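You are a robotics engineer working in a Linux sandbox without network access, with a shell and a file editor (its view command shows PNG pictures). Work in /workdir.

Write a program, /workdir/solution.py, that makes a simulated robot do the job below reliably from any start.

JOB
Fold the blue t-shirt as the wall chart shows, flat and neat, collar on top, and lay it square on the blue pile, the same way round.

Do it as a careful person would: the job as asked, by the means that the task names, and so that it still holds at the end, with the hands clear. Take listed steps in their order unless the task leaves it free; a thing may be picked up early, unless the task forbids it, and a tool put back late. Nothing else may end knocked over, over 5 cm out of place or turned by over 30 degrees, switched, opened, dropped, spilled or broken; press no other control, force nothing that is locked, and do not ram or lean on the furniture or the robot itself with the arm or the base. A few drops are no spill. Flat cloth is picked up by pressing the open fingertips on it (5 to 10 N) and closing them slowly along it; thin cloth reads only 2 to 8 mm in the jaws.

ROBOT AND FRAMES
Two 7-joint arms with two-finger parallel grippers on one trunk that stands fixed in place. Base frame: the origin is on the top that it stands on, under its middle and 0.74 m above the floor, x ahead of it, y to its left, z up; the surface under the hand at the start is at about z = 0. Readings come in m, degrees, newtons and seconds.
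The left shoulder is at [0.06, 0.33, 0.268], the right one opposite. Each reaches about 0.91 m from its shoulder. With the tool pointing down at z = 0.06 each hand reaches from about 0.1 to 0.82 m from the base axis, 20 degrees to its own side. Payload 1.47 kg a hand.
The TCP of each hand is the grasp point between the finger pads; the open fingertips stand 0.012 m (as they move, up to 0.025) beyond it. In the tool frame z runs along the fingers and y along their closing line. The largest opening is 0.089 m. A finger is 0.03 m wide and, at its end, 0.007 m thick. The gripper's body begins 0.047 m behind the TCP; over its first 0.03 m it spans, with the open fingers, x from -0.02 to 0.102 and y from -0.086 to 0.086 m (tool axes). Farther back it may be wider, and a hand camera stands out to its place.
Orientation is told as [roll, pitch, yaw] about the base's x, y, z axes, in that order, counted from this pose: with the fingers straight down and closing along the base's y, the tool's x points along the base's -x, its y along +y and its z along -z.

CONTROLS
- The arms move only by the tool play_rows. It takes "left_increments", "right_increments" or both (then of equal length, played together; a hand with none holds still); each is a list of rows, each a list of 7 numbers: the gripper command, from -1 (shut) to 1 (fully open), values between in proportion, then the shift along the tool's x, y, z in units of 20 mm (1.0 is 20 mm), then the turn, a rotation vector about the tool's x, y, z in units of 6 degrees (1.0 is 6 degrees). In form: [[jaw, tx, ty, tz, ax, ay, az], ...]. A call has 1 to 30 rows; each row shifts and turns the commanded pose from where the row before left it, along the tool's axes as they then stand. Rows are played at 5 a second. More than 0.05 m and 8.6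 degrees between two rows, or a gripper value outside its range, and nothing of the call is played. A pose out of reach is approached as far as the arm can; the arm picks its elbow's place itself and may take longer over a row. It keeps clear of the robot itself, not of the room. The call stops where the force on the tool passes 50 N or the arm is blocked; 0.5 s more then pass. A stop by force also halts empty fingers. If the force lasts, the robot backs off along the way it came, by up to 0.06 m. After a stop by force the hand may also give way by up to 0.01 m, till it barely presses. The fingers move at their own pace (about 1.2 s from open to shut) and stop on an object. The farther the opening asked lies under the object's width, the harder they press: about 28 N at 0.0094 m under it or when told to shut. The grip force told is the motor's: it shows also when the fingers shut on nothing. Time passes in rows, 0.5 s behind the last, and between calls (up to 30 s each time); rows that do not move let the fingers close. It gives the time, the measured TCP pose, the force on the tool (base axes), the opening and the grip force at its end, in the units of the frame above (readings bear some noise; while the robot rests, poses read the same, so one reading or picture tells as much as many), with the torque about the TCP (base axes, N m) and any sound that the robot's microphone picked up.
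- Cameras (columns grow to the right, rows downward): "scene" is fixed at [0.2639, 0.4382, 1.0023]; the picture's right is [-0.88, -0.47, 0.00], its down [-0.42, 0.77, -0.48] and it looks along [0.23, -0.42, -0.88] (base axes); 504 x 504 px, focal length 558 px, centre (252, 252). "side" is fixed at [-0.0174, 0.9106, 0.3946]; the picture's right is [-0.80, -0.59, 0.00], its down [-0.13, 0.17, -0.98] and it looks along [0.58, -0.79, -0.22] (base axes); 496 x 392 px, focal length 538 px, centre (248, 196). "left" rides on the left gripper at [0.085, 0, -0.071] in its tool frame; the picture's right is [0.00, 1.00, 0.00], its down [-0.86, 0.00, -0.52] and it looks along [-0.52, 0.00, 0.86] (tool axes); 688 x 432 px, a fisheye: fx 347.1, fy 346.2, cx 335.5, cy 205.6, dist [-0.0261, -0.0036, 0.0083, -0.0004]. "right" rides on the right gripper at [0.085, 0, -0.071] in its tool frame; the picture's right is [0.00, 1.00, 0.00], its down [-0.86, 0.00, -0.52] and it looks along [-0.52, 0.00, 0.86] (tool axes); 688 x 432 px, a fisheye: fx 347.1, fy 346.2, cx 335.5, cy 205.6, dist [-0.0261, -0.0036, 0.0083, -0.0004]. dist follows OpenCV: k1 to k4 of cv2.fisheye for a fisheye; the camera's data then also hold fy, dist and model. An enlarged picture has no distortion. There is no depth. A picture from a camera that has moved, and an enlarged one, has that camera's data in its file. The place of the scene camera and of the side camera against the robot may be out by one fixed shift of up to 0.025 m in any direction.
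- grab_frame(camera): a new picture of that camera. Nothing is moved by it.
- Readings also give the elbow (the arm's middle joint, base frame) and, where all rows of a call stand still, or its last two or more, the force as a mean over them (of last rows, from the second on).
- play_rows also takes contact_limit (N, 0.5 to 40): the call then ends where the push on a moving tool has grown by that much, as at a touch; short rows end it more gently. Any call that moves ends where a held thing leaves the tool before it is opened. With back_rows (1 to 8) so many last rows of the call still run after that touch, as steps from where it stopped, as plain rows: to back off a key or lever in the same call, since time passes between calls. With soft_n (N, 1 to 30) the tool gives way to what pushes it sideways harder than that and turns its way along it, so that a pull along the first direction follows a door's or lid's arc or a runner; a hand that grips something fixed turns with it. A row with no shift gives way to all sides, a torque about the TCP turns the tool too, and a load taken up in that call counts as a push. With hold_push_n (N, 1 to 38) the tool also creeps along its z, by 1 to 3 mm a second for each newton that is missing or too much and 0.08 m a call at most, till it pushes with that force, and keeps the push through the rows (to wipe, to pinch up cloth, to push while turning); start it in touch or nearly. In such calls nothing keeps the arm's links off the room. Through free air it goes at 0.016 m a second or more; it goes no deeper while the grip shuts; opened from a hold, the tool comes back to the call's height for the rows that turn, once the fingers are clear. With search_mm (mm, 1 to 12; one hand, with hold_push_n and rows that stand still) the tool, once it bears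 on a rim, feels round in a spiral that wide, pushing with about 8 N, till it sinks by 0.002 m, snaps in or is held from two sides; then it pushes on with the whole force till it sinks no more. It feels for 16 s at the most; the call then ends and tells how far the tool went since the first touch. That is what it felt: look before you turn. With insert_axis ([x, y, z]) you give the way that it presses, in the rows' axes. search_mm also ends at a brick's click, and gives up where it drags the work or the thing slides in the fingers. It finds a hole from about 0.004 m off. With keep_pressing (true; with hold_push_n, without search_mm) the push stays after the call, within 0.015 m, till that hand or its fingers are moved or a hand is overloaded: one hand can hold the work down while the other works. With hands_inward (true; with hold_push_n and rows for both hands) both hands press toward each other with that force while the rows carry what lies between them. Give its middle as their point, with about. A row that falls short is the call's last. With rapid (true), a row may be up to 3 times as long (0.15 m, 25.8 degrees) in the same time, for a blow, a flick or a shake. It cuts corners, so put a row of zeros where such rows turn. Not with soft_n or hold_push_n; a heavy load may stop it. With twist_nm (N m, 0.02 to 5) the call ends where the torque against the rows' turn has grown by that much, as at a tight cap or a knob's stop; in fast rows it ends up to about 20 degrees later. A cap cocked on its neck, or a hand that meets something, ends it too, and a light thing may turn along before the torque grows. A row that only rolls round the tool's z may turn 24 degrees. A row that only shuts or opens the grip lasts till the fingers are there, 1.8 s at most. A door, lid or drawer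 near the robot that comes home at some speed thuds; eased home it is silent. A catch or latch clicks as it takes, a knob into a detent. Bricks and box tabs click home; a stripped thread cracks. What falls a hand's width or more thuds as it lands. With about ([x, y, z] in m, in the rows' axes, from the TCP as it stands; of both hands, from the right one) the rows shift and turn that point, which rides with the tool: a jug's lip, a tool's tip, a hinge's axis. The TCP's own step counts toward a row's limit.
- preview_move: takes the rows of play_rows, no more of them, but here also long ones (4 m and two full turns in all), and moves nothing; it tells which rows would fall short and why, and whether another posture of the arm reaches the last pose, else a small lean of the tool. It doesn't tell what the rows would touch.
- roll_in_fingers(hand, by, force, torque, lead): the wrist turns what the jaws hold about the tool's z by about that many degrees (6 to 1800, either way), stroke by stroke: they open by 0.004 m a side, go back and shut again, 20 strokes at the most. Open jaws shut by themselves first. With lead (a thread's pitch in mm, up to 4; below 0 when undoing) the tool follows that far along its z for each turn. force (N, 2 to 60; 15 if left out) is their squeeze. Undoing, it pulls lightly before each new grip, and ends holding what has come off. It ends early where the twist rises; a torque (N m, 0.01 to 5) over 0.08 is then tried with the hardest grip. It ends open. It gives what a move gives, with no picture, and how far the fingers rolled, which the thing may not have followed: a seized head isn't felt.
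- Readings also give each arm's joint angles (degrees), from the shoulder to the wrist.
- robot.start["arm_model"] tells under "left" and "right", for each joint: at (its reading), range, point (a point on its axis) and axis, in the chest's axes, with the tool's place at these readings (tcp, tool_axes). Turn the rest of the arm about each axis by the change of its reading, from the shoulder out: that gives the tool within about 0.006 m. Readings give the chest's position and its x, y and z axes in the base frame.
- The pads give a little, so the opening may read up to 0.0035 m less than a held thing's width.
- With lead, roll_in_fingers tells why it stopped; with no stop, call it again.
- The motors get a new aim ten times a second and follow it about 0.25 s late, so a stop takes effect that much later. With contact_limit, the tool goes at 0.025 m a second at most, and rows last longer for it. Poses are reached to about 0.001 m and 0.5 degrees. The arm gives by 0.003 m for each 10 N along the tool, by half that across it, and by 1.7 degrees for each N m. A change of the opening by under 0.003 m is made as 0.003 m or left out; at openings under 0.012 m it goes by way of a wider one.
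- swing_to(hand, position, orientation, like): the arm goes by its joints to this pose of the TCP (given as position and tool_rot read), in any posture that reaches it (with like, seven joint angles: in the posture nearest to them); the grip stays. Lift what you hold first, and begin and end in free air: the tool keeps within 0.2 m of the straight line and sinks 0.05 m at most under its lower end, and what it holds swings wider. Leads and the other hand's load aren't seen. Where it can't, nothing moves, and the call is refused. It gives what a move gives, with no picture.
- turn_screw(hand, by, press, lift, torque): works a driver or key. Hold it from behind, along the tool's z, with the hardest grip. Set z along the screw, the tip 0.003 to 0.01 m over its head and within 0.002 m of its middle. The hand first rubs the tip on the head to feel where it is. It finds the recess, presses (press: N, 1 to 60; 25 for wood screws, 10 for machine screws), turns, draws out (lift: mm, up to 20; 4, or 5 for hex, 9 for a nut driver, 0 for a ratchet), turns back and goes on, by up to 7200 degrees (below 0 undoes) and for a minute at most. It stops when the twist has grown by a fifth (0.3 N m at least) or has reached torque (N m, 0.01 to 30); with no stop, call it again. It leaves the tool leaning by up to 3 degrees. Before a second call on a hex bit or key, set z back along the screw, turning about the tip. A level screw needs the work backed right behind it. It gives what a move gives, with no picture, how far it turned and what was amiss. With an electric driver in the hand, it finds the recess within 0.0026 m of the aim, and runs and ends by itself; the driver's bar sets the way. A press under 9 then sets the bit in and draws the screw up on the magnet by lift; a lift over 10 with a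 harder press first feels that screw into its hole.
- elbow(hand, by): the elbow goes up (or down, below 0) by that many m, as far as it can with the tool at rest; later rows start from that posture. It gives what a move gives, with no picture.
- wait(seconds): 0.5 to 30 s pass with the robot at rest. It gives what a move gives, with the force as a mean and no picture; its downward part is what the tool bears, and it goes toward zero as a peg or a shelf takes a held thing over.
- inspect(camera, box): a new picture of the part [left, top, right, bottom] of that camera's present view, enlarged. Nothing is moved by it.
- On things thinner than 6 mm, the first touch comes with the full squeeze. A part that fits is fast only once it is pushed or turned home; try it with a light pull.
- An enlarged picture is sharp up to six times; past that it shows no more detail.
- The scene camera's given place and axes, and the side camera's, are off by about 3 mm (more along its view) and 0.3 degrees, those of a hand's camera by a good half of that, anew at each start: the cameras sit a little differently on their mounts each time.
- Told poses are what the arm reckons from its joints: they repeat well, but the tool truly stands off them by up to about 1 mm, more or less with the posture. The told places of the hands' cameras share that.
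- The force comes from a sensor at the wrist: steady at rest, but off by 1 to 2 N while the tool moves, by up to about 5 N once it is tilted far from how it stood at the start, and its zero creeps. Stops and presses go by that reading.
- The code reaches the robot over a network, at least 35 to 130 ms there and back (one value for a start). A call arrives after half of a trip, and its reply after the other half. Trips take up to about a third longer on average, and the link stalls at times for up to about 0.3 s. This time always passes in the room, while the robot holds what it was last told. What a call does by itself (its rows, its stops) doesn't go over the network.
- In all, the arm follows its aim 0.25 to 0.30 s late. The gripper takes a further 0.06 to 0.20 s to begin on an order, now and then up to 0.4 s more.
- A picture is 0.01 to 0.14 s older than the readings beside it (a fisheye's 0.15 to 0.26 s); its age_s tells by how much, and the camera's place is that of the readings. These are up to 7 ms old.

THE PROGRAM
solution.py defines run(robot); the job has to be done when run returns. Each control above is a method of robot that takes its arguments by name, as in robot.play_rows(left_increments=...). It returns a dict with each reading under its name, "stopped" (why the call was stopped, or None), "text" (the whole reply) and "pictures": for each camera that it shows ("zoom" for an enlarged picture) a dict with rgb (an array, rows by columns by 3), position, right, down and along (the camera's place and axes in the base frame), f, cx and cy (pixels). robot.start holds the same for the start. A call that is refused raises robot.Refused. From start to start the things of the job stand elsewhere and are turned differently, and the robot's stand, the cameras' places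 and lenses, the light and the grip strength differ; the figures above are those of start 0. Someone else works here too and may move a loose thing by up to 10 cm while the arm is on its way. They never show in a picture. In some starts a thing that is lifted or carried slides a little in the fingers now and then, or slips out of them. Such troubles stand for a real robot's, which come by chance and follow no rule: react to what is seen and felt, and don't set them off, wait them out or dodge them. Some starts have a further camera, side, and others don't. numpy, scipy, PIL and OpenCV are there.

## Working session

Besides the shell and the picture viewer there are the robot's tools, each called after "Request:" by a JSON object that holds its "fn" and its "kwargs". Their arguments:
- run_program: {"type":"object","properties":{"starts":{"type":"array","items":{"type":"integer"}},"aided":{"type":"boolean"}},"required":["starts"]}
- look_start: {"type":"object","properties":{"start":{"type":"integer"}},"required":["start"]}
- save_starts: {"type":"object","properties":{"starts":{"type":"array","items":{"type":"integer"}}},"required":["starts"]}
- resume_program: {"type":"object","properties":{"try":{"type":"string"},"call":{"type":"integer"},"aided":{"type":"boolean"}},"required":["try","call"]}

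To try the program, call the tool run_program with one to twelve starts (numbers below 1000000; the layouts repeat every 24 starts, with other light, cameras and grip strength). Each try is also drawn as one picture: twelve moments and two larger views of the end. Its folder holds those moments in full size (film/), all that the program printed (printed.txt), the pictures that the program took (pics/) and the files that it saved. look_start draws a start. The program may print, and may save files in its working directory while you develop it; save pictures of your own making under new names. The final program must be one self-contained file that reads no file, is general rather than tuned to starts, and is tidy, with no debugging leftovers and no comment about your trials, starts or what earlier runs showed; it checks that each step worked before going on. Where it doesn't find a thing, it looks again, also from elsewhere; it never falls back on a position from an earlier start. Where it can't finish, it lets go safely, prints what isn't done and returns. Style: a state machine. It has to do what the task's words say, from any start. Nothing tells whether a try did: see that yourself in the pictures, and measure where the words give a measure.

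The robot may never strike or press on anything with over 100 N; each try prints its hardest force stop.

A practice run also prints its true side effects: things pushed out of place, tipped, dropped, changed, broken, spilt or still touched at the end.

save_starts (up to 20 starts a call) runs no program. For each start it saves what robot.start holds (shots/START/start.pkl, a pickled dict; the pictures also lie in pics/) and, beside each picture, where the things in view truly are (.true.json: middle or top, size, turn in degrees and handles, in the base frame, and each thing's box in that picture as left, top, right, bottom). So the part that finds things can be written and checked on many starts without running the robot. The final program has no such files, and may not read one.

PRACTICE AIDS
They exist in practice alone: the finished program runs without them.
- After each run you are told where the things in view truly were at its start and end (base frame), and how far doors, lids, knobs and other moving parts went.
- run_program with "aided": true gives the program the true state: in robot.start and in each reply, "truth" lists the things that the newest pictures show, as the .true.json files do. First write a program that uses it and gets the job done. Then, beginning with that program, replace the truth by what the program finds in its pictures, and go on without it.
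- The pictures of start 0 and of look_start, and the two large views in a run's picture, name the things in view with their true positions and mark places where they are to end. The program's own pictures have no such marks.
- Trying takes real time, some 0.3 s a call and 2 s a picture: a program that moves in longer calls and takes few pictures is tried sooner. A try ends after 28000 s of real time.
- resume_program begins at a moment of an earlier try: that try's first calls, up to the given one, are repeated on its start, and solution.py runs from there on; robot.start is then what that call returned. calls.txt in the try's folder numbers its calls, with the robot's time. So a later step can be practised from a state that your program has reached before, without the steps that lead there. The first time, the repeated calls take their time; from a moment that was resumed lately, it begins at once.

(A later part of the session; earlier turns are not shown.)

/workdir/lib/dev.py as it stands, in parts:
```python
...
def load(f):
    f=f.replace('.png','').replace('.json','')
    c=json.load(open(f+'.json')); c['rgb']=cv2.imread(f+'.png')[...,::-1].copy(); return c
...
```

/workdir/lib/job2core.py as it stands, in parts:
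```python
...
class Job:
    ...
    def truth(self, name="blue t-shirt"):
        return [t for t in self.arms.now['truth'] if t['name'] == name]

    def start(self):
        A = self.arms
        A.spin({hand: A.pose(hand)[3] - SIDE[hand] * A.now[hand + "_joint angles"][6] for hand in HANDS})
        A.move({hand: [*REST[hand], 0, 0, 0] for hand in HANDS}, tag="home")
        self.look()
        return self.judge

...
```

```bash
cd /workdir; cat lib/exp.py lib/s.py; cat lib/mock.py t6.py lib/dev.py
```

```text
import json, glob
def load_pic(f):
    c = json.load(open(f + '.json')); c['rgb'] = cv2.imread(f + '.png')[..., ::-1].copy(); return c

class Exp(Job):
    def restore(self, run, first, pose):
        pics = [load_pic(f'/workdir/runs/{run}/pics/{n}') for n in first]
        view = View(pics); self.pile = find_pile(View(pics, self.pile_top - 0.004))
        hidden = shadow_of(self.pile, self.pile_top, np.array([0.34, 0.18, 0.56]))
        cloth = view.cloth & ~hidden & grown(view.bare & (length(GRID - [0.34, 0.18])[..., 0] < 0.33), 0.12)
        self.room = Room(view, pieces(ndimage.binary_opening(cloth))[0] | hidden)
        self.pose = np.array(pose)

    def snap(self, tag, hands=(), at=None):
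        A = self.arms
        for hand in hands: cv2.imwrite(f'x{A.n:03d}_{tag}_{hand}.jpg', A.picture(hand)['rgb'][:420, 100:580, ::-1])
        at = np.mean([A.pose(h)[:3] for h in HANDS], 0) * [1, 1, 0.55] if at is None else at
        for cam in ('side', 'scene'):
            try:
                c = self.fixed.get(cam) or A.call('grab_frame', camera=cam)['pictures'][cam]
            except A.robot.Refused: continue
            self.fixed[cam] = c
            q = (at - np.array(c['position'])) @ np.array([c['right'], c['down'], c['along']]).T
            u, v, r = c['cx'] + c['f'] * q[0] / q[2], c['cy'] + c['f'] * q[1] / q[2], c['f'] * 0.2 / q[2]
            H, W = c['rgb'].shape[:2]
            box = [int(np.clip(x, 0, m)) for x, m in zip((u - r, v - r, u + r, v + r), (W, H, W, H))]
            if box[2] - box[0] < 30 or box[3] - box[1] < 30: continue
            cv2.imwrite(f'x{A.n:03d}_{tag}_{cam}.jpg', A.call('inspect', camera=cam, box=box)['pictures']['zoom']['rgb'][..., ::-1])
    fixed = {}

    def grab(self, paths, inward, gap, share=1.0, push=7.0):
        A = self.arms
        shifts = {}
        for hand, q in paths.items():
            closing = toward(q[0, 3] + 90)
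            shifts[hand] = np.r_[closing * np.clip(2 * closing @ inward[hand], -1, 1) * share, -abs(np.sin(np.radians(closing @ q[0, 4:])))] * gap / 2
        A.move({"left": [*REST["left"], 0, 0, 0]}, tag="level")
        A.spin({hand: at_rest(hand, q[0])[3] for hand, q in paths.items()})
        down = {hand: q[0] - np.r_[shifts[hand], 0, 0, 0] for hand, q in paths.items()}
        self.carry({hand: [q + HOVER, q + HOVER / 4] for hand, q in down.items()}, "over", gap=gap)
        self.carry(down, "down", step=0.012)
        s = np.r_[0, 0, np.linspace(0, 1, 6)]
        rows = {hand + "_increments": A.rows(hand, A.pose(hand) + s[:, None] * np.r_[shift, 0, 0, 0], gap * (1 - s)) for hand, shift in shifts.items()}
        A.gap.update({hand: 0.0 for hand in shifts})
        A.call("play_rows", "pinch", hold_push_n=push, **rows)

    def release(self, way, far, gap=0.02, rise=0.004):
        A = self.arms
        ways = {}
        for hand in HANDS:
            q = A.pose(hand)
            ways[hand] = q + np.r_[way * gap / 2, 0, 0, 0, 0]
        A.move(ways, gap=gap, tag="open")
        for hand in HANDS:
            q = A.pose(hand) + np.r_[way * far, rise, 0, 0, 0]
            ways[hand] = [q, q + np.r_[way * 0.01, 0.03, 0, 0, 0], q + HOVER]
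        A.move(ways, step=0.025, tag="away")

    def edge(self, pose, v, sign):
        rim = local(self.shirt.pts, pose)
        return sign * np.max(sign * rim[np.abs(rim[:, 1] - v) < 0.004, 0])

    def sides(self, pose, u0, u1):
        rim = local(self.shirt.pts, pose); rim = rim[(rim[:, 0] > u0) & (rim[:, 0] < u1)]
        return np.array([np.percentile(rim[rim[:, 1] > 0, 1], 75), np.percentile(rim[rim[:, 1] < 0, 1], 25)])

    def pair(self, a, b, way, lean, sides=(0, 180)):
        """a, b: stage points; way: heading of the closing direction per stage"""
        options = []
        for l, r in ((a, b), (b, a)):
            line = way + 90 * np.sign(toward(way[0] + 90) @ (l - r)[0, :2])
            options.append(pair_path(self.room, l, r, line, lean, sides))
        paths, spare = max(options, key=lambda o: o[1])
        log("PLAN", round(float(spare), 3), *[np.round(q[[0, -1], 3:]).tolist() for q in paths.values()])
        return paths

    def hem(self, bite=0.02, tilt=10, inset=0.015, pull=0.05, wide=0.002, z1=0.014, far=0.015, short=0.0, gap=0.032, share=1.0):
        pose, size = self.measure(self.pose)
        vs = self.sides(pose, 0.015, 0.05) - [inset, -inset]
        tops = self.sides(pose, size[0] - 0.09, size[0] - 0.04) - [inset, -inset]
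        ends = [self.edge(pose, v, 1) for v in tops]
        half = (vs[0] - vs[1]) / 2 + wide
        arcs = []
        for v, end, s in zip(vs, ends, (1, -1)):
            u0, u1, v1 = self.edge(pose, v, -1) + bite, end - bite - short - pull, tops.mean() + s * half
            a = u0 - pull; d = u1 - a
            arcs.append(in_frames(pose, [(u0, v, 0.004), (u0 - 0.003, v + s * wide, 0.012), (a, v + s * wide, 0.014), (a + 0.42 * d, (v + v1) / 2, 0.42 * d), (a + 0.58 * d, (v + v1) / 2, 0.42 * d + 0.005), (u1 - 0.03, v1, z1 + 0.03), (u1, v1, z1)]))
        log("HEM", vs, tops, ends)
        way = toward(pose[2])
        paths = self.pair(*arcs, np.full(7, pose[2]), way * np.array([1, 1, 0, 0, 0, 0, 0])[:, None] * tilt)
        self.grab(paths, {hand: way for hand in HANDS}, gap, share)
        self.snap('hempinch', HANDS)
        self.carry({hand: q[1:3] for hand, q in paths.items()}, "pull", step=0.025)
        self.carry({hand: q[3:5] for hand, q in paths.items()}, "hem", ease=2, step=0.035)
        self.snap('hemmid')
        self.carry({hand: q[5:] for hand, q in paths.items()}, "hem", ease=2, step=0.035)
        self.snap('hemend', HANDS)
        self.release(way, far)
        self.look(placed((0.3, 0), pose))

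    def turn(self, bite=0.025, tilt=10, inset=0.015, wide=0.002, z1=0.012, far=0.02, gap=0.04, share=1.0, drag=0.02):
        pose, size = self.measure(self.pose)
        vs = self.sides(pose, size[0] - 0.08, size[0] - 0.035) - [inset, -inset]
        us = [self.edge(pose, v, 1) - bite for v in vs]
        log("TURN", vs, us, size)
        hang = np.mean(us); top = self.pile_top
        arcs = []
        for u, v, s in zip(us, vs, (1, -1)):
            w = v + s * wide
            up = in_frames(pose, [(u, v, 0.006), (u - 0.01, w, 0.025), (0.35 * hang, w, 0.7 * hang), (0.1 * hang, w, hang + top + 0.03)])
            u0 = u - size[0] / 2
            down = in_frames(self.pile, [(u0 - hang - drag, -w, hang + top + 0.03), (u0 - hang - drag + 0.01, -w, hang + top - 0.005), (u0 - drag - 0.025, -w, top + z1 + 0.03), (u0, -w, top + z1)])
            arcs.append(np.vstack([up, down]))
        ways = np.r_[[pose[2] + 180] * 4, [pose[2] + 180 + wrap(self.pile[2] - pose[2] - 180)] * 4]
        inward = toward(pose[2] + 180)
        paths = self.pair(*arcs, ways, inward * np.array([1, 1, 0, 0, 0, 0, 0, 0])[:, None] * tilt)
        self.grab(paths, {hand: inward for hand in HANDS}, gap, share)
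        self.snap('turnpinch', HANDS)
        self.carry({hand: q[1:5] for hand, q in paths.items()}, "lift", ease=4, step=0.04)
        self.snap('turnmid')
        self.carry({hand: q[5:] for hand, q in paths.items()}, "lay", ease=2, step=0.03)
        self.snap('turnend', HANDS)
        self.release(toward(self.pile[2]), far)
        self.final()

    def turn_side(self, bite=0.025, splay=12, back=0.025, wide=0.0, z1=0.012, far=0.02, gap=0.04, share=1.0, drag=0.01, lean0=0, lean1=40, roll=0, cams=(0, 0)):
        pose, size = self.measure(self.pose)
        vs = self.sides(pose, size[0] - 0.08, size[0] - 0.035)
        us = [self.edge(pose, v, 1) - back for v in vs - [0.01, -0.01]]
        vs = vs - [bite, -bite]
        log("TURN", vs, us, size)
        hang = np.mean(us); top = self.pile_top
        ways = np.r_[[pose[2] + 180] * 4, [pose[2] + 180 + wrap(self.pile[2] - pose[2] - 180)] * 4]
        paths, inward = {}, {}
        for u, v, s in zip(us, vs, (1, -1)):
            hand = 'right' if s > 0 else 'left'
            w = v + s * wide
            up = in_frames(pose, [(u, v, 0.004), (u - 0.01, w, 0.025), (0.35 * hang, w, 0.7 * hang), (0.1 * hang, w, hang + top + 0.03)])
            u0 = u - size[0] / 2
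            down = in_frames(self.pile, [(u0 - hang - drag, -w, hang + top + 0.03), (u0 - hang - drag + 0.01, -w, hang + top - 0.005), (u0 - drag - 0.025, -w, top + z1 + 0.03), (u0, -w, top + z1)])
            p = np.vstack([up, down])
            inw = toward(ways - 90 * SIDE[hand])
            rolled = roll * np.array([0, 0, 0.4, 0.5, 0.5, 0.55, 1, 1])
            lean = inw * (splay + 0.15 * np.minimum(rolled, roll - rolled))[:, None] + toward(ways) * np.array([lean0, lean0, 0, 0, -lean1 * 0.1, -lean1 * 0.1, -lean1, -lean1])[:, None]
            q, spare, cov = hand_path(self.room, hand, p, wrap(ways[0]) + ways - ways[0] + cams[hand == 'right'] + SIDE[hand] * rolled, lean)
            log("PLAN", hand, round(float(spare), 3), np.round(q[:, 3:]).tolist())
            paths[hand], inward[hand] = q, inw[0]
        self.grab(paths, inward, gap, share)
        self.snap('turnpinch', HANDS)
        self.carry({hand: q[1:5] for hand, q in paths.items()}, "lift", ease=4, step=0.04)
        self.snap('turnmid', HANDS)
        self.carry({hand: q[5:] for hand, q in paths.items()}, "lay", ease=2, step=0.03)
        self.snap('turnend', HANDS)
        A = self.arms
        out = {hand: toward(self.pile[2] + 90 * SIDE[hand]) for hand in HANDS}
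        A.move({hand: A.pose(hand) + np.r_[out[hand] * 0.012, 0, 0, 0, 0] for hand in HANDS}, gap=0.024, tag="open")
        A.move({hand: [A.pose(hand) + np.r_[out[hand] * far + toward(self.pile[2]) * d, z, 0, 0, 0] for d, z in ((0, 0.005), (0.02, 0.03), (0.04, 0.09))] for hand in HANDS}, step=0.025, tag="away")
        self.final()

    def turn_fold(self, bite=0.025, tilt=0, inset=0.025, wide=0.002, z1=0.014, far=0.01, gap=0.045, share=1.0, drag=0.05, step=0.048, lean1=0, snap=False):
        pose, size = self.measure(self.pose)
        vs = self.sides(pose, 0.02, 0.07) - [inset, -inset]
        us = [self.edge(pose, v, -1) + bite for v in vs]
        log("TURN", vs, us, size)
        hang = size[0] - np.mean(us); top = self.pile_top
        arcs = []
        for u, v, s in zip(us, vs, (1, -1)):
            w = v + s * wide
            up = in_frames(pose, [(u, v, 0.006), (u + 0.01, w, 0.025), (u + 0.6 * hang, w, 0.75 * hang), (u + 0.8 * hang, w, hang + top + 0.02)])
            u0 = -size[0] / 2 + 0.008
            w = -s * ((vs[0] - vs[1]) / 2 + wide)
            down = in_frames(self.pile, [(u0 + hang + drag, w, hang + top + 0.02), (u0 + hang + drag - 0.02, w, hang + top - 0.01), (u0 + drag + 0.03, w, top + z1 + 0.04), (u0, w, top + z1)])
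            arcs.append(np.vstack([up, down]))
        ways = np.r_[[pose[2]] * 4, [pose[2] + wrap(self.pile[2] - pose[2] - 180)] * 4]
        inward = toward(pose[2])
        paths = self.pair(*arcs, ways, toward(ways) * np.array([tilt, tilt, 0, 0, 0, 0, -lean1, -lean1])[:, None])
        self.grab(paths, {hand: inward for hand in HANDS}, gap, share)
        if snap:
            self.carry({hand: q[1:5] for hand, q in paths.items()}, "lift", ease=3, step=step)
            self.snap('turnmid', HANDS)
            self.carry({hand: q[5:] for hand, q in paths.items()}, "lay", ease=2, step=step)
        else:
            self.carry({hand: q[1:] for hand, q in paths.items()}, "lift", ease=2, step=step)
        self.snap('turnend', HANDS)
        A = self.arms; way = -toward(self.pile[2])
        A.move({hand: A.pose(hand) + np.r_[way * 0.008, 0, 0, 0, 0] for hand in HANDS}, gap=0.022, tag="open")
        A.move({hand: [A.pose(hand) + np.r_[way * d, z, 0, 0, 0] for d, z in ((0.004, 0.02), (-0.02, 0.05), (-0.05, 0.09))] for hand in HANDS}, step=0.025, tag="away")
        self.final()

    def final(self):
        A = self.arms
        self.rest()
        for lean in (36, 8):
            A.move({"right": [*(np.array([*self.pile[:2], 0.42]) - tool_axes(0, (lean, 0)) @ CAMERA_ON_HAND), 0, lean, 0]}, rest=1, tag="look")
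            A.picture("right")
        log("END", self.truth())
        self.snap('end', at=np.r_[self.pile[:2], 0.05])

def run(robot):
    import traceback
    try:
        job = Exp(robot)
        job.restore('011_start18', ('005_left', '007_left'), [0.615, 0.151, -169.655])
        script(job)
    except Exception:
        log(traceback.format_exc())
def script(job):
    job.look((0.33, 0.09))
    job.turn_fold()
"""kinematic mock: perfect arms, synthetic pictures; scripted shirt shapes"""
import numpy as np, cv2, json, sys, importlib.util
from scipy.spatial.transform import Rotation as Rot
from lib import dev as D
class Mock:
    class Refused(Exception): pass
    def __init__(s, n, shapes):
        s.start=D.start(n); s.start['truth']=D.truth(n); s.shapes=shapes; s.k=-1; s.t=0; s.n=n
        s.p={h:np.array(s.start[h+'_position'],float) for h in D.HANDS}
        s.R={h:Rot.from_euler('xyz',s.start[h+'_tool_rot'],degrees=True).as_matrix()@np.diag([-1.,1,-1]) for h in D.HANDS}
        s.j7={h:s.start[h+'_joint angles'][6] for h in D.HANDS}; s.w={h:.0888 for h in D.HANDS}
        v=D.View(D.survey(n)[:2]); s.bg=v.rgb.copy(); s.bare=np.median(v.rgb[v.bare],0); s.sv=D.survey(n)
        T=[t for t in D.truth(n) if t['name']=='blue t-shirt'][0]; s.heap=D.length(D.GRID-T['centre'][:2])[...,0]<0.135
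        s.dropped=[]
    def tw(s,h):
        R=s.R[h]; lean=D.unit(R[:2,2])*np.degrees(np.arctan2(np.hypot(*R[:2,2]),-R[2,2])); return D.heading(D.leaned(R[:,0],-lean))-D.heading(s.p[h]-0.25*R[:,2]-D.SHOULDER[h])
    def rep(s):
        r={'time':s.t,'stopped':None,'text':''}
        for h in D.HANDS:
            r[h+'_position']=s.p[h].tolist(); r[h+'_tool_rot']=Rot.from_matrix(s.R[h]@np.diag([-1.,1,-1])).as_euler('xyz',degrees=True).tolist()
            r[h+'_opening']=max(s.w[h],.003); r[h+'_joint angles']=[0,0,0,0,0,0,s.j7[h]]; r[h+'_wrist_force']=[0,0,0]
        return r
    def play_rows(s,**kw):
        n=set(); opened=[]
        for h in D.HANDS:
            rows=kw.get(h+'_increments')
            if rows is None: continue
            json.dumps(rows); n.add(len(rows)); assert 1<=len(rows)<=30
            for r in rows:
                r=np.array(r); assert -1<=r[0]<=1 and np.linalg.norm(r[1:4])*.02<=.05,r
                assert np.linalg.norm(r[4:])*6<=(24 if not r[1:6].any() else 8.6),r
                a=s.tw(h); s.p[h]=s.p[h]+s.R[h]@r[1:4]*.02; s.R[h]=s.R[h]@Rot.from_rotvec(r[4:]*6,degrees=True).as_matrix()
                s.j7[h]+=D.SIDE[h]*D.wrap(s.tw(h)-a)
                pass
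                w=(r[0]+1)/2*.0888
                if s.w[h]<.001<w: opened.append(h)
                s.w[h]=w
        assert len(n)==1; s.t+=n.pop()*.2+.6
        if opened: s.k+=1; s.dropped=[s.p[h][:2].copy() for h in opened]
        return s.rep()
    def swing_to(s,**kw): return s.rep()
    def grab_frame(s,camera):
        if camera=='side': raise s.Refused()
        h=camera; c=dict(s.sv[0]); R=s.R[h]; c.update(position=s.p[h]+R@[.085,0,-.071],right=R@[0,1,0],down=R@[-.856,0,-.517],along=R@[-.517,0,.856])
        top=s.bg.copy()
        if s.k>=0:
            top[s.heap]=s.bare; top[D.filled(s.shapes(s))]=(25,35,90)
        u,v=np.meshgrid(np.arange(688.),np.arange(432.)); x=(u-c['cx'])/c['f']; y=(v-c['cy'])/c['fy']; rd=np.hypot(x,y); th=rd.copy()
        for _ in range(4): th=rd/np.polyval([*c['dist'][::-1],1],th**2)
        d=np.stack([x*np.sin(th)/(rd+1e-9),y*np.sin(th)/(rd+1e-9),np.cos(th)],-1)@np.array([c['right'],c['down'],c['along']])
        P=c['position']+d*(-c['position'][2]/np.minimum(d[...,2:],-1e-3)); ij=((P[...,:2]-D.ORIGIN)/D.CELL).astype(np.float32)
        c['rgb']=cv2.remap(top.astype(np.uint8),ij[...,1],ij[...,0],cv2.INTER_LINEAR)
        return dict(s.rep(),pictures={h:c})
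def program():
    spec=importlib.util.spec_from_file_location('sol','/workdir/solution.py'); m=importlib.util.module_from_spec(spec); spec.loader.exec_module(m); return m
import sys,os,time
from lib.mock import *
from lib.dev import *
data={(d['run'][9:],d['n']):d for d in pickle.load(open('v/data8.pkl','rb'))}
def rim(key): return Outline(data[key]['mask']).pts
def test(n):
    P=program(); jobs=[]
    init=P.Job.__init__
    def grab(self,r): init(self,r); jobs.append(self)
    P.Job.__init__=grab
    cache={}
    def shapes(M):
        j=jobs[0]; last=j.done[-1]
        if M.k in cache: return cache[M.k]
        if hasattr(j,'stage'): return j.stage
        if last=='string': 
            fr=j._frame; poly=placed([(-0.02,-0.02),(0.25,-0.07),(0.44,-0.03),(0.46,0.0),(0.25,0.07),(-0.02,0.02)],fr)
        elif last=='spread':
            fr=j._frame; h=Hold(np.array([0.02,0.14]),np.array([0.32,-0.225])); q=h(resample(WHOLE,0.01)); q[:,0]=np.maximum(q[:,0]*(1 if q[:,0].max()>-q[:,0].min() else -1),0)
            h.sense*=1; q=h(resample(WHOLE,0.01)); 
            if h(np.array([[LENGTH,0]]))[0,0]<0: q[:,0]*=-1
            q[:,0]=np.maximum(q[:,0],-0.01); poly=placed(q*[1,1 if n%2 else -1],fr)
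        else:
            poly=placed(TUCKED if last=='hem' else np.minimum(WHOLE,[0.33,1]) if last=='top' else WHOLE,j._exp[0])
        cache[M.k]=poly; return poly
    Hold,TUCKED=P.Hold,P.TUCKED
    look=P.Job.look
    def mylook(self,over=(0.34,0.18)):
        fr=sys._getframe(1)
        if 'frame' in fr.f_locals: self._frame=fr.f_locals['frame']
        if 'expected' in fr.f_back.f_locals: self._exp=fr.f_back.f_locals['expected']
        if fr.f_code.co_name=='fold_sides': self.stage=placed(np.clip(WHOLE,[-1,-0.0925 if fr.f_locals['s']==-1 else -0.205],[1,0.0925]),self.pose)
        if fr.f_code.co_name=='fold_hem': self.stage=placed(np.clip(WHOLE,[0.21,-0.0925],[1,0.0925]),self.pose)
        look(self,over)
        if hasattr(self,'_exp') and self._exp[1] and self.done[-1]!='spread':
            self.view.gold=filled(placed(rectangle([.05,.09])+WORD,self._exp[0])); self.view.ink|=self.view.gold
    P.Job.look=mylook
    if os.path.exists('log.txt'): os.remove('log.txt')
    t=time.time(); M=Mock(n,shapes); P.run(M)
    print('=====',n,round(time.time()-t),'s',round(M.t),'sim')
    L=[l for l in open('log.txt') if not l.startswith(('#','LOOK','PACK','END','MEASURE'))]
    if len(sys.argv)==2: print(''.join(l[:200].rstrip()+'\n' for l in L[:45]))
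    else:
        out=[]
        for l in L:
            w=l.split(); g=re.findall(r'\[[^\]]*\]',l)
            if w[0]=='STRING': out.append('str')
            elif w[0]=='RELAY': out.append(w[1]+' '+' '.join(g[2:4]).replace('0.','.'))
            elif w[0]=='FOLD': out.append(w[1]+re.search(r'\]\] (-?\d\.\d\d\d)',l+' ]] 0.000')[1])
            elif w[0]=='TURN': out.append('TURN '+re.search(r'\] (\S{5,6})',l)[1])
            elif w[0] in('Traceback','SLIPPED'): out.append(''.join(L[-4:]))
        print(re.sub(' +',' ',' | '.join(out[:14])))
for n in sys.argv[1:]: test(int(n))
import json,pickle,sys,glob,os
for _f in ('head','see','shirt','pile','kin','arms'): exec(open(f'/workdir/lib/{_f}.py').read())
from lib.mont import mont
def load(f):
    f=f.replace('.png','').replace('.json','')
    c=json.load(open(f+'.json')); c['rgb']=cv2.imread(f+'.png')[...,::-1].copy(); return c
def start(s): return pickle.load(open(f'/workdir/shots/{s}/start.pkl','rb'))
def truth(s): return json.load(open(f'/workdir/shots/{s}/pics/000_scene.true.json'))['things']
def show(im,box=(0.0,0.85,-0.5,0.7),k=1.0,marks=(),text=None):
    """grid image -> display (up=+x,left=+y), bgr"""
    i0,j0=cell(np.array([box[0],box[2]])); i1,j1=cell(np.array([box[1],box[3]]))
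    o=cv2.resize(np.ascontiguousarray(np.clip(im,0,255).astype(np.uint8)[i0:i1,j0:j1][::-1,::-1,::-1]),None,fx=k,fy=k,interpolation=cv2.INTER_CUBIC if k>=1 else cv2.INTER_AREA)
    for pts,col in marks:
        for p in np.atleast_2d(pts):
            cv2.circle(o,(int(((j1-1)-(p[1]-ORIGIN[1])/CELL+.5)*k),int(((i1-1)-(p[0]-ORIGIN[0])/CELL+.5)*k)),(0 if k<1.2 else 1) if np.ndim(pts)>1 else 3,col,-1)
    for n,t in enumerate((text or '').split('\n')): cv2.putText(o,t,(3,14+15*n),0,0.45,(0,0,255),1)
    return o
SURVEYS=[0,1,2,4,6,8,11,16,19,20,21,22]
def survey(s):
    if s not in SURVEYS: return [load(f) for f in looks(f'008_start{s}')[0]]
    return [load(f'/workdir/runs/007_start{s}/pics/{n}') for n in ('005_left','008_left','006_right','009_right')]
import re,ast
def looks(run):
    fs=sorted(glob.glob(f'/workdir/runs/{run}/pics/*_left.json')+glob.glob(f'/workdir/runs/{run}/pics/*_right.json'))
    hi=[f for f in fs if not os.path.basename(f).startswith('000') and json.load(open(f))['position'][2]>0.4]
    return [(hi[i],hi[i+1]) for i in range(0,len(hi)-1,2)]
def looklines(run):
    out=[]
    for l in open(f'/workdir/runs/{run}/log.txt'):
        if l.startswith('LOOK'):
            m=re.search(r'(\[\[.*\]\]) (\[.*\]) (\S+) (\S+)',l)
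            out.append((np.array(ast.literal_eval(m[1])),np.array(ast.literal_eval(m[2])),float(m[3])) if m else None)
    return out
def bright(rgb,g=0.6): return 255*(np.clip(rgb,0,255)/255)**g
```

View /workdir/v/a.png

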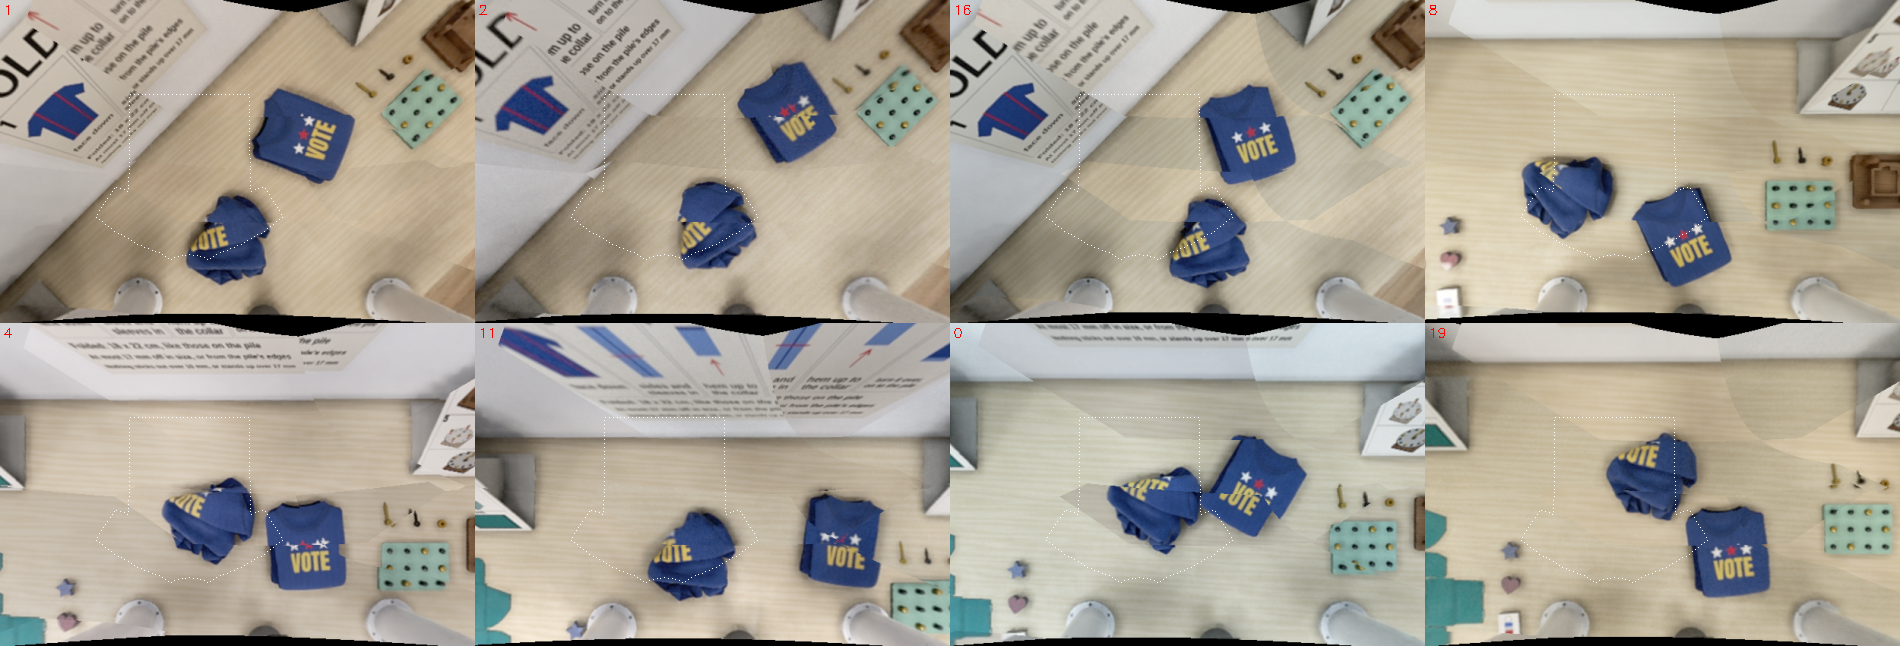

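View /workdir/start0/pics/000_scene.png

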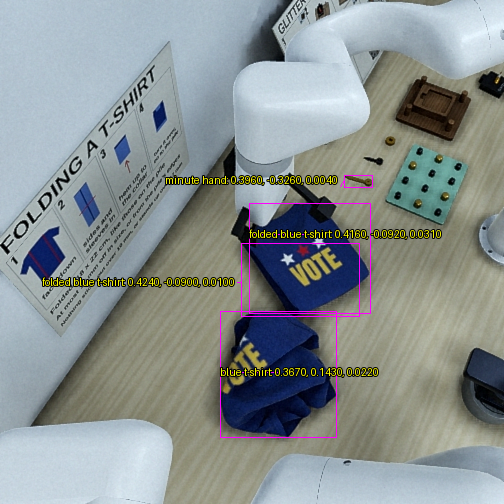

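```bash
cd /workdir; cat t.py t8.py x.py t10.py lib/mont.py; ls runs; nproc; free -g; cat runs/014*/printed.txt | head -30; grep -v '^#' runs/014*/log.txt | cut -c1-900; python3 -c "
from lib.dev import *
for t in truth(0): print(t)
" | cut -c1-500
```

```text
from lib.dev import *
def acts_of(run):
    """for each LOOK: the action lines that follow it"""
    out=[]
    for l in open(f'runs/{run}/log.txt'):
        if l.startswith('LOOK'): out.append([])
        elif l.startswith(('STRING','RELAY','FOLD','TURN','SLIPPED','LOST')) and out: out[-1].append(l)
    return out
def strip(run,k=0.85,box=(0.05,0.76,-0.2,0.55),first=0,last=99):
    ims=[]; acts=acts_of(run)
    for n,(pair,T) in enumerate(zip(looks(run),looklines(run))):
        if not first<=n<last: continue
        v=View([load(f) for f in pair])
        marks=[(T[0][0],(0,0,255)),(T[0][1],(0,0,255)),(T[0][2],(0,255,0)),(T[0][3],(0,255,0)),(T[1],(0,255,255))] if T else []
        marks=[(p[:2],c) for p,c in marks]
        a=[' '.join(l.split()[:2]) if l[0] in 'RF' else l.split()[0] for l in acts[n]]
        for l in acts[n]:
            if l.startswith(('STRING','RELAY')):
                g=[np.array(x.split(),float) for x in re.findall(r'\[([^\]]*)\]',l)[:2]]
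                marks+=[(p[:2],(255,255,255)) for p in g[:1 if l[0]=='S' else 2]]
        ims.append(show(bright(v.rgb),box=box,k=k,marks=marks,text=f'{run[4:]} #{n} {T[2] if T else ""}\n'+' '.join(a)))
    return ims
if __name__=='__main__':
    ims=[]
    for s in sys.argv[3:]: ims+=strip(f'{sys.argv[1]}_start{s}')
    mont(ims,f'v/{sys.argv[2]}.png',6,ims[0].shape[0])
from t import *
def aligned(pair,pose,k=1.5,box=(-0.05,0.49,-0.27,0.27),z=0.005,text='',marks=(),g=0.6):
    """view in the shirt's frame: collar up"""
    px=CELL/k
    u,v=np.meshgrid(np.arange(box[1],box[0],-px),np.arange(box[3],box[2],-px),indexing='ij')
    P=np.dstack([placed(np.dstack([u,v]),pose),np.full(u.shape,z)])
    out=np.zeros((*u.shape,3),np.float32); best=np.zeros(u.shape)
    for f in pair:
        c=load(f) if isinstance(f,str) else f
        uv=project(c,P).astype(np.float32)
        room=np.minimum(np.minimum(uv[...,1]-2,FINGER_ROW-uv[...,1]),np.minimum(uv[...,0],688-uv[...,0])-2)
        top=cv2.remap(c['rgb'],uv[...,0],uv[...,1],cv2.INTER_CUBIC); out[room>best]=top[room>best]; best=np.maximum(best,room)
    o=np.ascontiguousarray(bright(out*1.25,g).astype(np.uint8)[...,::-1])
    for p,col in marks:
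        q=local(p[:2],pose); cv2.circle(o,(int((box[3]-q[1])/px),int((box[1]-q[0])/px)),2,col,-1)
    for n,t in enumerate(text.split('\n')): cv2.putText(o,t,(3,14+15*n),0,0.45,(0,0,255),1)
    return o
def folds(run,k=1.4,box=(-0.04,0.48,-0.25,0.25),skip=0):
    L=open(f'runs/{run}/log.txt').read().split('\n'); pose=None; n=-1; first=None
    for l in L:
        if l.startswith('LOOK'): n+=1
        if l.startswith('JUDGE') and '[' in l and first is None and 'unknown' not in l: pose=np.array(re.findall(r'\[([^\]]*)\]',l)[0].split(),float)
        if l.startswith('FOLD') and first is None: first=n
    if first is None: return []
    ims=[]; acts=acts_of(run)
    for n,(pair,T) in enumerate(zip(looks(run),looklines(run))):
        if n<first+skip: continue
        marks=[(T[0][0],(0,0,255)),(T[0][1],(0,0,255)),(T[0][2],(0,255,0)),(T[0][3],(0,255,0)),(T[1],(0,255,255))] if T else []
        ims.append(aligned(pair,pose,k,box,text=f'{run[9:]} #{n} '+(L[0][L[0].find('{'):].replace("'",'').replace('order: ','').replace('bite','b').replace('shift','s').replace('lean','l').replace('wipe','w').replace(' ','') if n==first+skip else ''),marks=marks))
    return ims
if __name__=='__main__':
    ims=[]
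    for s in sys.argv[3:]:
        i=folds(f'{sys.argv[1]}_start{s}',k=1.25)[:6]; ims+=i+[0*i[0]]*(6-len(i))
    mont(ims,f'v/{sys.argv[2]}.png',6,ims[0].shape[0])
from t8 import *
run=sys.argv[1]; d=glob.glob(f'runs/{run}_*')[0]
for l in open(d+'/log.txt'):
    if l.startswith('#') and not re.search(r'\] (down|pinch|pull|hem|lift|lay|open|away|pat|wipe|side)\b|stopped',l): continue
    if l.startswith('END'): l=re.sub(r"'",'',l)
    if l.startswith('LOOK'): l='LOOK '+l[l.find('area'):]
    print(re.sub(' +',' ',re.sub(r'\[\d+s t=[\d.]+\]','',l)).replace(' 0.',' .').replace('-0.','-.').replace('[0.','[.').rstrip()[:230 if l[0]!='E' else 420])
ims=[]
items=[(os.path.getmtime(f),f) for f in glob.glob(d+'/x*.jpg')]
for f in sorted(glob.glob(d+'/x*.jpg')):
    im=bright(cv2.imread(f).astype(float),0.7).astype(np.uint8); cv2.putText(im,os.path.basename(f)[:-4],(5,25),0,0.8,(0,0,255),2); ims.append(im)
for pair in looks(os.path.basename(d)):
    v=View([load(f) for f in pair]); m=pieces(v.cloth&(GRID[...,1]>-0.1))
    if 'right' in pair[0]: continue
    ims.append(aligned(pair,np.array([*GRID[m[0]].mean(0),float(sys.argv[2])]),k=2,box=(-0.24,0.24,-0.2,0.2) if area(m[0])>0.06 else (-0.15,0.15,-0.15,0.15),z=0.012))
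fs=[f for f in sorted(glob.glob(d+'/pics/*_right.json')) if json.load(open(f))['position'][2]>0.41][-2:]
T=[t for t in truth(int(d.split('start')[1])%24) if t['name'].startswith('folded')]; T=max(T,key=lambda t:t['centre'][2]); pile=np.array([*T['centre'][:2],T['yaw']+90])
if len(fs)==2: ims.append(aligned(fs,pile,k=2.5,box=(-0.16,0.16,-0.16,0.16),z=0.055,marks=[(p,(0,0,255)) for p in placed(rectangle([0.229,0.189]),pile)]))
mont(ims,'v/a.png',6,300)
from lib.mock import *
from lib.dev import *
P=program()
class M(Mock):
    def grab_frame(s,camera):
        if camera in('side','scene'): raise s.Refused()
        s.k=0; return Mock.grab_frame(s,camera)
pose=np.array([0.615,0.151,-167.0])
m=M(18,lambda s: placed(np.clip(WHOLE,[-1,-.095],[1,.095]) if s.t<float(sys.argv[1]) else np.clip(WHOLE,[.21,-.095],[1,.095])-[.05,0],pose))
os.chdir('v'); open('log.txt','w'); P.run(m)
print(''.join(l[:190].rstrip()+'\n' for l in open('log.txt') if not l.startswith(('#','LOOK','END'))))
import sys, cv2, numpy as np
def mont(files, out, cols=3, h=500):
    ims=[]
    for f in files:
        im=cv2.imread(f) if isinstance(f,str) else f
        s=h/im.shape[0]; im=cv2.resize(im,None,fx=s,fy=s,interpolation=cv2.INTER_AREA if s<1 else cv2.INTER_CUBIC)
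        if isinstance(f,str): cv2.putText(im,f.split('/')[-1][:-4],(4,16),0,0.55,(0,0,255),2)
        ims.append(im)
    rows=[np.hstack([i[:h] if i.shape[0]>=h else np.pad(i,((0,h-i.shape[0]),(0,0),(0,0))) for i in ims[a:a+cols]]) for a in range(0,len(ims),cols)]
    W=max(r.shape[1] for r in rows)
    cv2.imwrite(out,np.vstack([np.pad(r,((0,0),(0,W-r.shape[1]),(0,0))) for r in rows]))
if __name__=='__main__':
    mont(sys.argv[4:],sys.argv[1],int(sys.argv[2]),int(sys.argv[3]))
003_start0
004_start0
004_start17
004_start6
004_start9
005_start0
005_start10
005_start15
005_start17
005_start20
005_start27
005_start6
005_start9
006_start12
006_start13
006_start14
006_start17
006_start18
006_start23
006_start3
006_start5
006_start7
006_start9
007_start0
007_start1
007_start11
007_start16
007_start19
007_start2
007_start20
007_start21
007_start22
007_start4
007_start6
007_start8
008_start12
008_start13
008_start14
008_start17
008_start18
008_start23
008_start3
008_start5
008_start7
008_start9
009_start3
010_start18
011_start12
011_start13
011_start14
011_start17
011_start18
011_start20
011_start23
011_start3
011_start5
011_start6
011_start7
011_start9
012_start18
013_start18
014_start18
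2
               total        used        free      shared  buff/cache   available
Mem:               3           0           3           0           0           3
Swap:              0           0           0
LOOK 4 pile [ 0.269 -0.266  7.188] area 0.0412 [[0.217, 0.112, 0.006], [0.25, 0.017, 0.006], [0.322, 0.022, 0.015], [0.321, 0.062, 0.021]] [0.228, 0.068, 0.002] 0.29 0.044
MEASURE [0.214 0.202] 3.673284797668458 [0.218 0.203]
TURN [ 0.073 -0.074] [np.float64(0.02800392263203704), np.float64(0.03278060218562673)] [0.214 0.202]
PLAN 0.031 [[104.0, 0.0, 0.0], [81.0, 0.0, 0.0]] [[-76.0, 0.0, 0.0], [-83.0, -34.0, 7.0]]
   short 0.0071 [array([ 51.,  28.,  31., 111., -18.,  46., 172.]), array([-16., -19.,   4., 165.,   0.,  70.,  70.])]
   short 0.0957 [array([ 51.,  27.,  32., 110., -18.,  48., 172.]), array([-10., -24.,  -3., 165.,  -2.,  75.,  72.])]
END [{'name': 'blue t-shirt', 'centre': [0.238, -0.274, 0.054], 'corners': [[0.142, -0.187, 0.051], [0.151, -0.372, 0.049], [0.347, -0.363, 0.046], [0.336, -0.165, 0.05]], 'top_z': 0.079, 'own_corners': [[0.327, -0.188, 0.047], [0.311, -0.334, 0.061], [0.273, -0.341, 0.065], [0.278, -0.299, 0.051]], 'lies_open': 0.31, 'neck': [0.356, -0.263, 0.043]}]
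{'name': 'blue t-shirt', 'centre': [0.367, 0.143, 0.022], 'corners': [[0.288, 0.236, 0.003], [0.325, 0.044, 0.011], [0.47, 0.097, 0.002], [0.391, 0.268, 0.023]], 'top_z': 0.062, 'own_corners': [[0.368, 0.174, 0.001], [0.345, 0.155, 0.002], [0.385, 0.087, 0.001], [0.284, 0.175, 0.006]], 'lies_open': 0.25, 'neck': [0.448, 0.139, 0.012], 'box': [220, 311, 336, 437]}
{'name': 'folded blue t-shirt', 'centre': [0.416, -0.092, 0.031], 'size': [0.189, 0.229, 0.021], 'yaw': -121.0, 'tilt': 0, 'foot_top_z': [0.021, 0.042], 'box': [249, 203, 370, 313]}
{'name': 'folded blue t-shirt', 'centre': [0.424, -0.09, 0.01], 'size': [0.189, 0.229, 0.021], 'yaw': -124.0, 'tilt': 0, 'foot_top_z': [-0.002, 0.022], 'box': [241, 243, 359, 316]}
{'name': 'star paperweight', 'centre': [0.205, 0.521, 0.008], 'size': [0.048, 0.045, 0.016], 'yaw': -82.0, 'tilt': 0, 'foot_top_z': [0.0, 0.016]}
{'name': 'teal mailer right lid wing', 'centre': [0.263, 0.732, 0.002], 'handles': [[0.274, 0.703, 0.002]], 'moves': 'turns', 'axis': [-1.0, 0.0, 0.0], 'pivot': [0.261, 0.759, 0.002], 'now': 0.0, 'shut_open': [90.0, 0.0]}
{'name': 'heart paperweight', 'centre': [0.113, 0.521, 0.008], 'size': [0.046, 0.044, 0.016], 'yaw': -100.0, 'tilt': 0, 'foot_top_z': [0.0, 0.016]}
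{'name': 'minute hand', 'centre': [0.396, -0.326, 0.004], 'size': [0.016, 0.062, 0.008], 'yaw': -82.0, 'tilt': 0, 'foot_top_z': [0.0, 0.008], 'box': [344, 175, 372, 187]}
{'name': 'mailer leaflet', 'centre': [0.557, 0.846, 0.133], 'size': [0.42, 0.193, 0.265], 'yaw': -90.0, 'tilt': 0, 'foot_top_z': [0.0, 0.265]}
```

```bash
cd /workdir; grep -hE "MEASURE|HEM|PLAN|LOOK|\] (pull|hem|open|away|pinch)" runs/013*/log.txt | cut -c1-260 | head -24; echo; grep -hE "\] (lift|open|away|rest|pinch)|short" runs/014*/log.txt | cut -c1-220; echo; cat runs/0{08,11}*/log.txt | grep '^#' | sed -E 's/^#[0-9]+ \[[^]]*\] //; s/\| l .*//' | sed -E 's/[0-9.]+/N/g' | sort | uniq -c | sort -rn | awk 'NF>2' | head -20; grep -c LOST runs/011*/log.txt; grep -h -A2 POSTURE runs/011*/log.txt | cut -c1-200 | head -20
```

```text
LOOK 4 pile [ 0.268 -0.265  7.409] area 0.0822 [[0.604, 0.206, 0.012], [0.621, 0.119, 0.016], [0.304, 0.007, 0.017], [0.296, 0.048, 0.022]] [0.205, 0.054, 0.002] 0.56 0.035
MEASURE [0.433 0.198] 2.9047520446777355 [0.442 0.2  ]
HEM [ 0.083 -0.085] [ 0.084 -0.079] [np.float64(0.4243932690794192), np.float64(0.4243265548163008)]
PLAN 0.013 [[103.0, -7.0, -16.0], [103.0, -7.0, -2.0]] [[103.0, -14.0, 17.0], [103.0, -3.0, 14.0]]
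#9 [41s t=217.9] pinch  | l [0.585 0.235 0.004] [104  -6 -16] F[2.1, 1.0, 5.7] w2.9 | r [0.62  0.074 0.006] [103 -14  18] F[3.0, 0.3, 6.7] w2.4
#16 [62s t=219.6] pull  | l [0.626 0.248 0.012] [103   2 -14] F[-0.8, 0.2, 0.2] w2.9 | r [0.665 0.081 0.011] [103   6  13] F[0.1, -0.1, -0.3] w1.9
#17 [84s t=222.4] hem  | l [0.391 0.19  0.185] [103   3 -13] F[-0.5, 0.1, 0.2] w2.9 | r [0.43  0.025 0.184] [103  -3  14] F[0.4, 0.2, 0.3] w1.9
#20 [107s t=225.1] hem  | l [0.219 0.149 0.015] [103  -7  -2] F[-0.2, -0.2, 0.1] w2.9 | r [ 0.258 -0.02   0.018] [103  -3  13] F[0.4, 0.6, 0.2] w1.9
#25 [128s t=226.9] open  | l [0.21  0.147 0.015] [103  -7  -2] F[-0.5, 0.0, -0.3] w19.7 | r [ 0.248 -0.022  0.018] [103  -3  13] F[0.5, 0.4, 0.1] w19.9
#26 [138s t=229.6] away  | l [0.195 0.143 0.108] [103  -7  -2] F[-0.5, -0.1, -0.3] w19.7 | r [ 0.234 -0.025  0.112] [103  -3  13] F[0.3, 0.3, 0.2] w19.9
LOOK 32 pile [ 0.269 -0.267  6.732] area 0.0411 [[0.217, 0.112, 0.006], [0.25, 0.017, 0.006], [0.322, 0.022, 0.015], [0.321, 0.062, 0.021]] [0.228, 0.068, 0.002] 0.29 0.044
MEASURE [0.213 0.202] 3.673807411193849 [0.218 0.203]
PLAN right 0.028 [[14.0, -3.0, 12.0], [14.0, -3.0, 12.0], [14.0, -3.0, 12.0], [14.0, -3.0, 12.0], [7.0, -46.0, 22.0], [7.0, -43.0, 20.0], [7.0, -41.0, 7.0], [7.0, -41.0, 7.0]]
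PLAN left 0.034 [[14.0, -15.0, -16.0], [14.0, -4.0, -4.0], [14.0, 3.0, -12.0], [14.0, 3.0, -12.0], [7.0, -3.0, -12.0], [7.0, -3.0, -12.0], [7.0, -38.0, -17.0], [7.0, -38.0, -17.0]]
#36 [191s t=246.8] pinch  | l [0.23  0.145 0.009] [ 14 -14 -16] F[-1.5, 2.6, 10.0] w6.0 | r [0.272 0.    0.006] [14 -3 12] F[0.7, -1.8, 7.3] w3.6
#51 [337s t=257.3] open  | l [ 0.339 -0.168  0.06 ] [  7 -39 -17] F[-0.3, -0.9, -0.7] w24.0 | r [ 0.357 -0.344  0.062] [  7 -41   7] F[0.9, 0.3, 1.2] w23.5
#52 [354s t=258.9] away  | l [ 0.376 -0.143  0.149] [  7 -39 -16] F[-0.4, -1.1, -1.2] w24.0 | r [ 0.399 -0.36   0.152] [  7 -41   7] F[1.0, 0.4, 0.8] w23.5

#9 [221s t=246.6] pinch  | l [0.384 0.18  0.009] [104   1   0] F[1.4, 0.6, 6.9] w6.7 | r [0.423 0.04  0.01 ] [-76   1   0] F[1.7, 1.0, 6.3] w7.2
#10 [298s t=251.9] lift  | l [ 0.159 -0.204  0.056] [81 -1  0] F[1.6, -1.3, 2.6] w6.7 | r [ 0.179 -0.355  0.056] [-83 -35   6] F[1.3, 2.8, 3.7] w6.7
#17 [334s t=253.6] open  | l [ 0.157 -0.202  0.054] [80 -1  0] F[-0.8, -0.2, 0.5] w21.6 | r [ 0.171 -0.357  0.056] [-83 -35   7] F[1.6, 0.9, 4.4] w22.1
   short 0.0071 [array([ 51.,  28.,  31., 111., -18.,  46., 172.]), array([-16., -19.,   4., 165.,   0.,  70.,  70.])]
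#18 [349s t=254.7] away  | l [ 0.156 -0.202  0.063] [80 -1  0] F[-0.3, 0.1, 0.0] w21.6 | r [ 0.168 -0.357  0.077] [-83 -35   7] F[0.4, 0.6, 1.1] w22.1
   short 0.0957 [array([ 51.,  27.,  32., 110., -18.,  48., 172.]), array([-10., -24.,  -3., 165.,  -2.,  75.,  72.])]
#19 [382s t=258.0] rest  | l [0.269 0.24  0.381] [137   0   0] F[-0.9, 0.1, 0.0] w88.3 | r [ 0.3   -0.238  0.379] [-50   0   0] F[-0.1, 0.2, 0.1] w88.3

      1 spin stopped in row N (left hand): the arm was blocked (hand on the robot's 
      1 side stopped in row N (right hand): the held thing left the tool; the comma 
      1 over stopped in row N (left hand): the arm was blocked (arm near the other 
      1 lift stopped in row N (right hand): the force on the tool passed its limit 
      1 lift stopped in row N (left hand): the held thing left the tool; the comman 
      1 lift stopped in row N (left hand): the force on the tool passed its limit  
      1 lift stopped in row N (left hand): the arm was blocked (arm near the robot' 
runs/011_start12/log.txt:2
runs/011_start13/log.txt:1
runs/011_start14/log.txt:0
runs/011_start17/log.txt:1
runs/011_start18/log.txt:0
runs/011_start20/log.txt:0
runs/011_start23/log.txt:0
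runs/011_start3/log.txt:0
runs/011_start5/log.txt:1
runs/011_start6/log.txt:2
runs/011_start7/log.txt:0
runs/011_start9/log.txt:1
POSTURE left [96.6, 78.4, -153.2, 117.3, 37.3, 133.1, -50.3]
#48 [924s t=105.5] swing_to  | l [0.27  0.239 0.381] [0 0 0] F[0.0, -0.5, 0.1] w88.3 | r [ 0.3   -0.241  0.381] [0 0 0] F[-0.1, 0.0, 0.1] w88.8
#49 [927s t=107.4] look  | l [0.387 0.271 0.432] [ 0 36  0] F[0.2, -0.7, 0.3] w88.3 | r [ 0.301 -0.241  0.381] [0 0 0] F[0.0, 0.1, 0.0] w88.8
--
POSTURE right [-85.7, 24.2, 131.6, 101.6, 162.3, -94.6, -132.9]
Traceback (most recent call last):
  File "solution.py", line 969, in run
--
POSTURE right [-114.2, 45.9, 156.2, 120.3, -17.1, 102.8, 45.1]
#106 [1927s t=226.5] swing_to  | l [0.27  0.242 0.38 ] [0 0 0] F[-0.3, -0.2, -0.2] w88.8 | r [ 0.301 -0.239  0.381] [ 0 -1  0] F[-0.2, -0.5, 0.4] w88.8
#107 [1930s t=228.3] look  | l [0.38  0.217 0.433] [ 0 36  0] F[-0.3, 0.2, -0.4] w88.8 | r [ 0.301 -0.239  0.381] [ 0 -1  0] F[-0.2, -0.5, 0.1] w88.8
--
POSTURE right [-84.8, 58.6, 147.4, 118.3, -29.5, 112.7, 64.6]
#110 [1545s t=203.9] swing_to  | l [0.27 0.24 0.38] [0 0 0] F[-0.3, 0.1, -0.3] w88.8 | r [ 0.301 -0.24   0.381] [0 0 0] F[0.0, 0.1, -0.2] w88.3
#111 [1548s t=205.7] look  | l [0.387 0.112 0.432] [ 0 36  0] F[-0.2, 1.1, 0.8] w88.8 | r [ 0.301 -0.239  0.38 ] [0 0 0] F[0.0, 0.0, -0.2] w88.3
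--
POSTURE right [-93.8, 54.5, 149.3, 119.5, -26.0, 108.8, 58.4]
#48 [805s t=104.7] swing_to  | l [0.271 0.24  0.379] [0 0 0] F[-0.1, 0.1, -0.2] w88.7 | r [ 0.3  -0.24  0.38] [0 0 0] F[-0.1, -0.1, -0.2] w88.7
#49 [807s t=106.6] look  | l [0.301 0.241 0.433] [ 0 36  0] F[-2.1, -0.4, 0.0] w88.7 | r [ 0.3  -0.24  0.38] [0 0 0] F[-0.2, -0.2, -0.2] w88.7
--
```

```bash
cd /workdir; grep -h -i "preview" -A3 runs/01*/calls.txt runs/009*/log.txt runs/010*/log.txt 2>/dev/null | cut -c1-400 | head -20; grep -l -i "fall short" -r runs --include=*.txt | head; head -30 runs/014*/calls.txt | cut -c1-160; python3 - <<'E'
import pickle
s=pickle.load(open('/workdir/shots/0/start.pkl','rb'))
for j in s['arm_model']['right']['joints'] if 'joints' in s['arm_model']['right'] else s['arm_model']['right']: print(j)
E
```

```text
runs/007_start4/log.txt
runs/007_start20/log.txt
runs/007_start21/log.txt
1 2.0 s play_rows
2 4.8 s play_rows
3 6.6 s play_rows
4 6.7 s grab_frame
5 8.3 s play_rows
6 8.3 s grab_frame
7 10.0 s play_rows
8 11.0 s play_rows
9 13.7 s play_rows
10 14.7 s play_rows
11 16.5 s play_rows
12 20.6 s play_rows
13 24.9 s play_rows
14 26.1 s play_rows
15 27.3 s play_rows
16 29.5 s play_rows
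17 31.3 s play_rows
18 33.1 s play_rows
19 33.2 s grab_frame
20 34.8 s play_rows
21 34.8 s grab_frame
22 36.4 s play_rows
23 37.4 s play_rows
24 40.4 s play_rows
25 41.4 s play_rows
26 43.2 s play_rows
27 47.8 s play_rows
28 52.0 s play_rows
29 53.2 s play_rows
30 54.4 s play_rows
at
range
point
axis
slides
tcp
tool_axes
```

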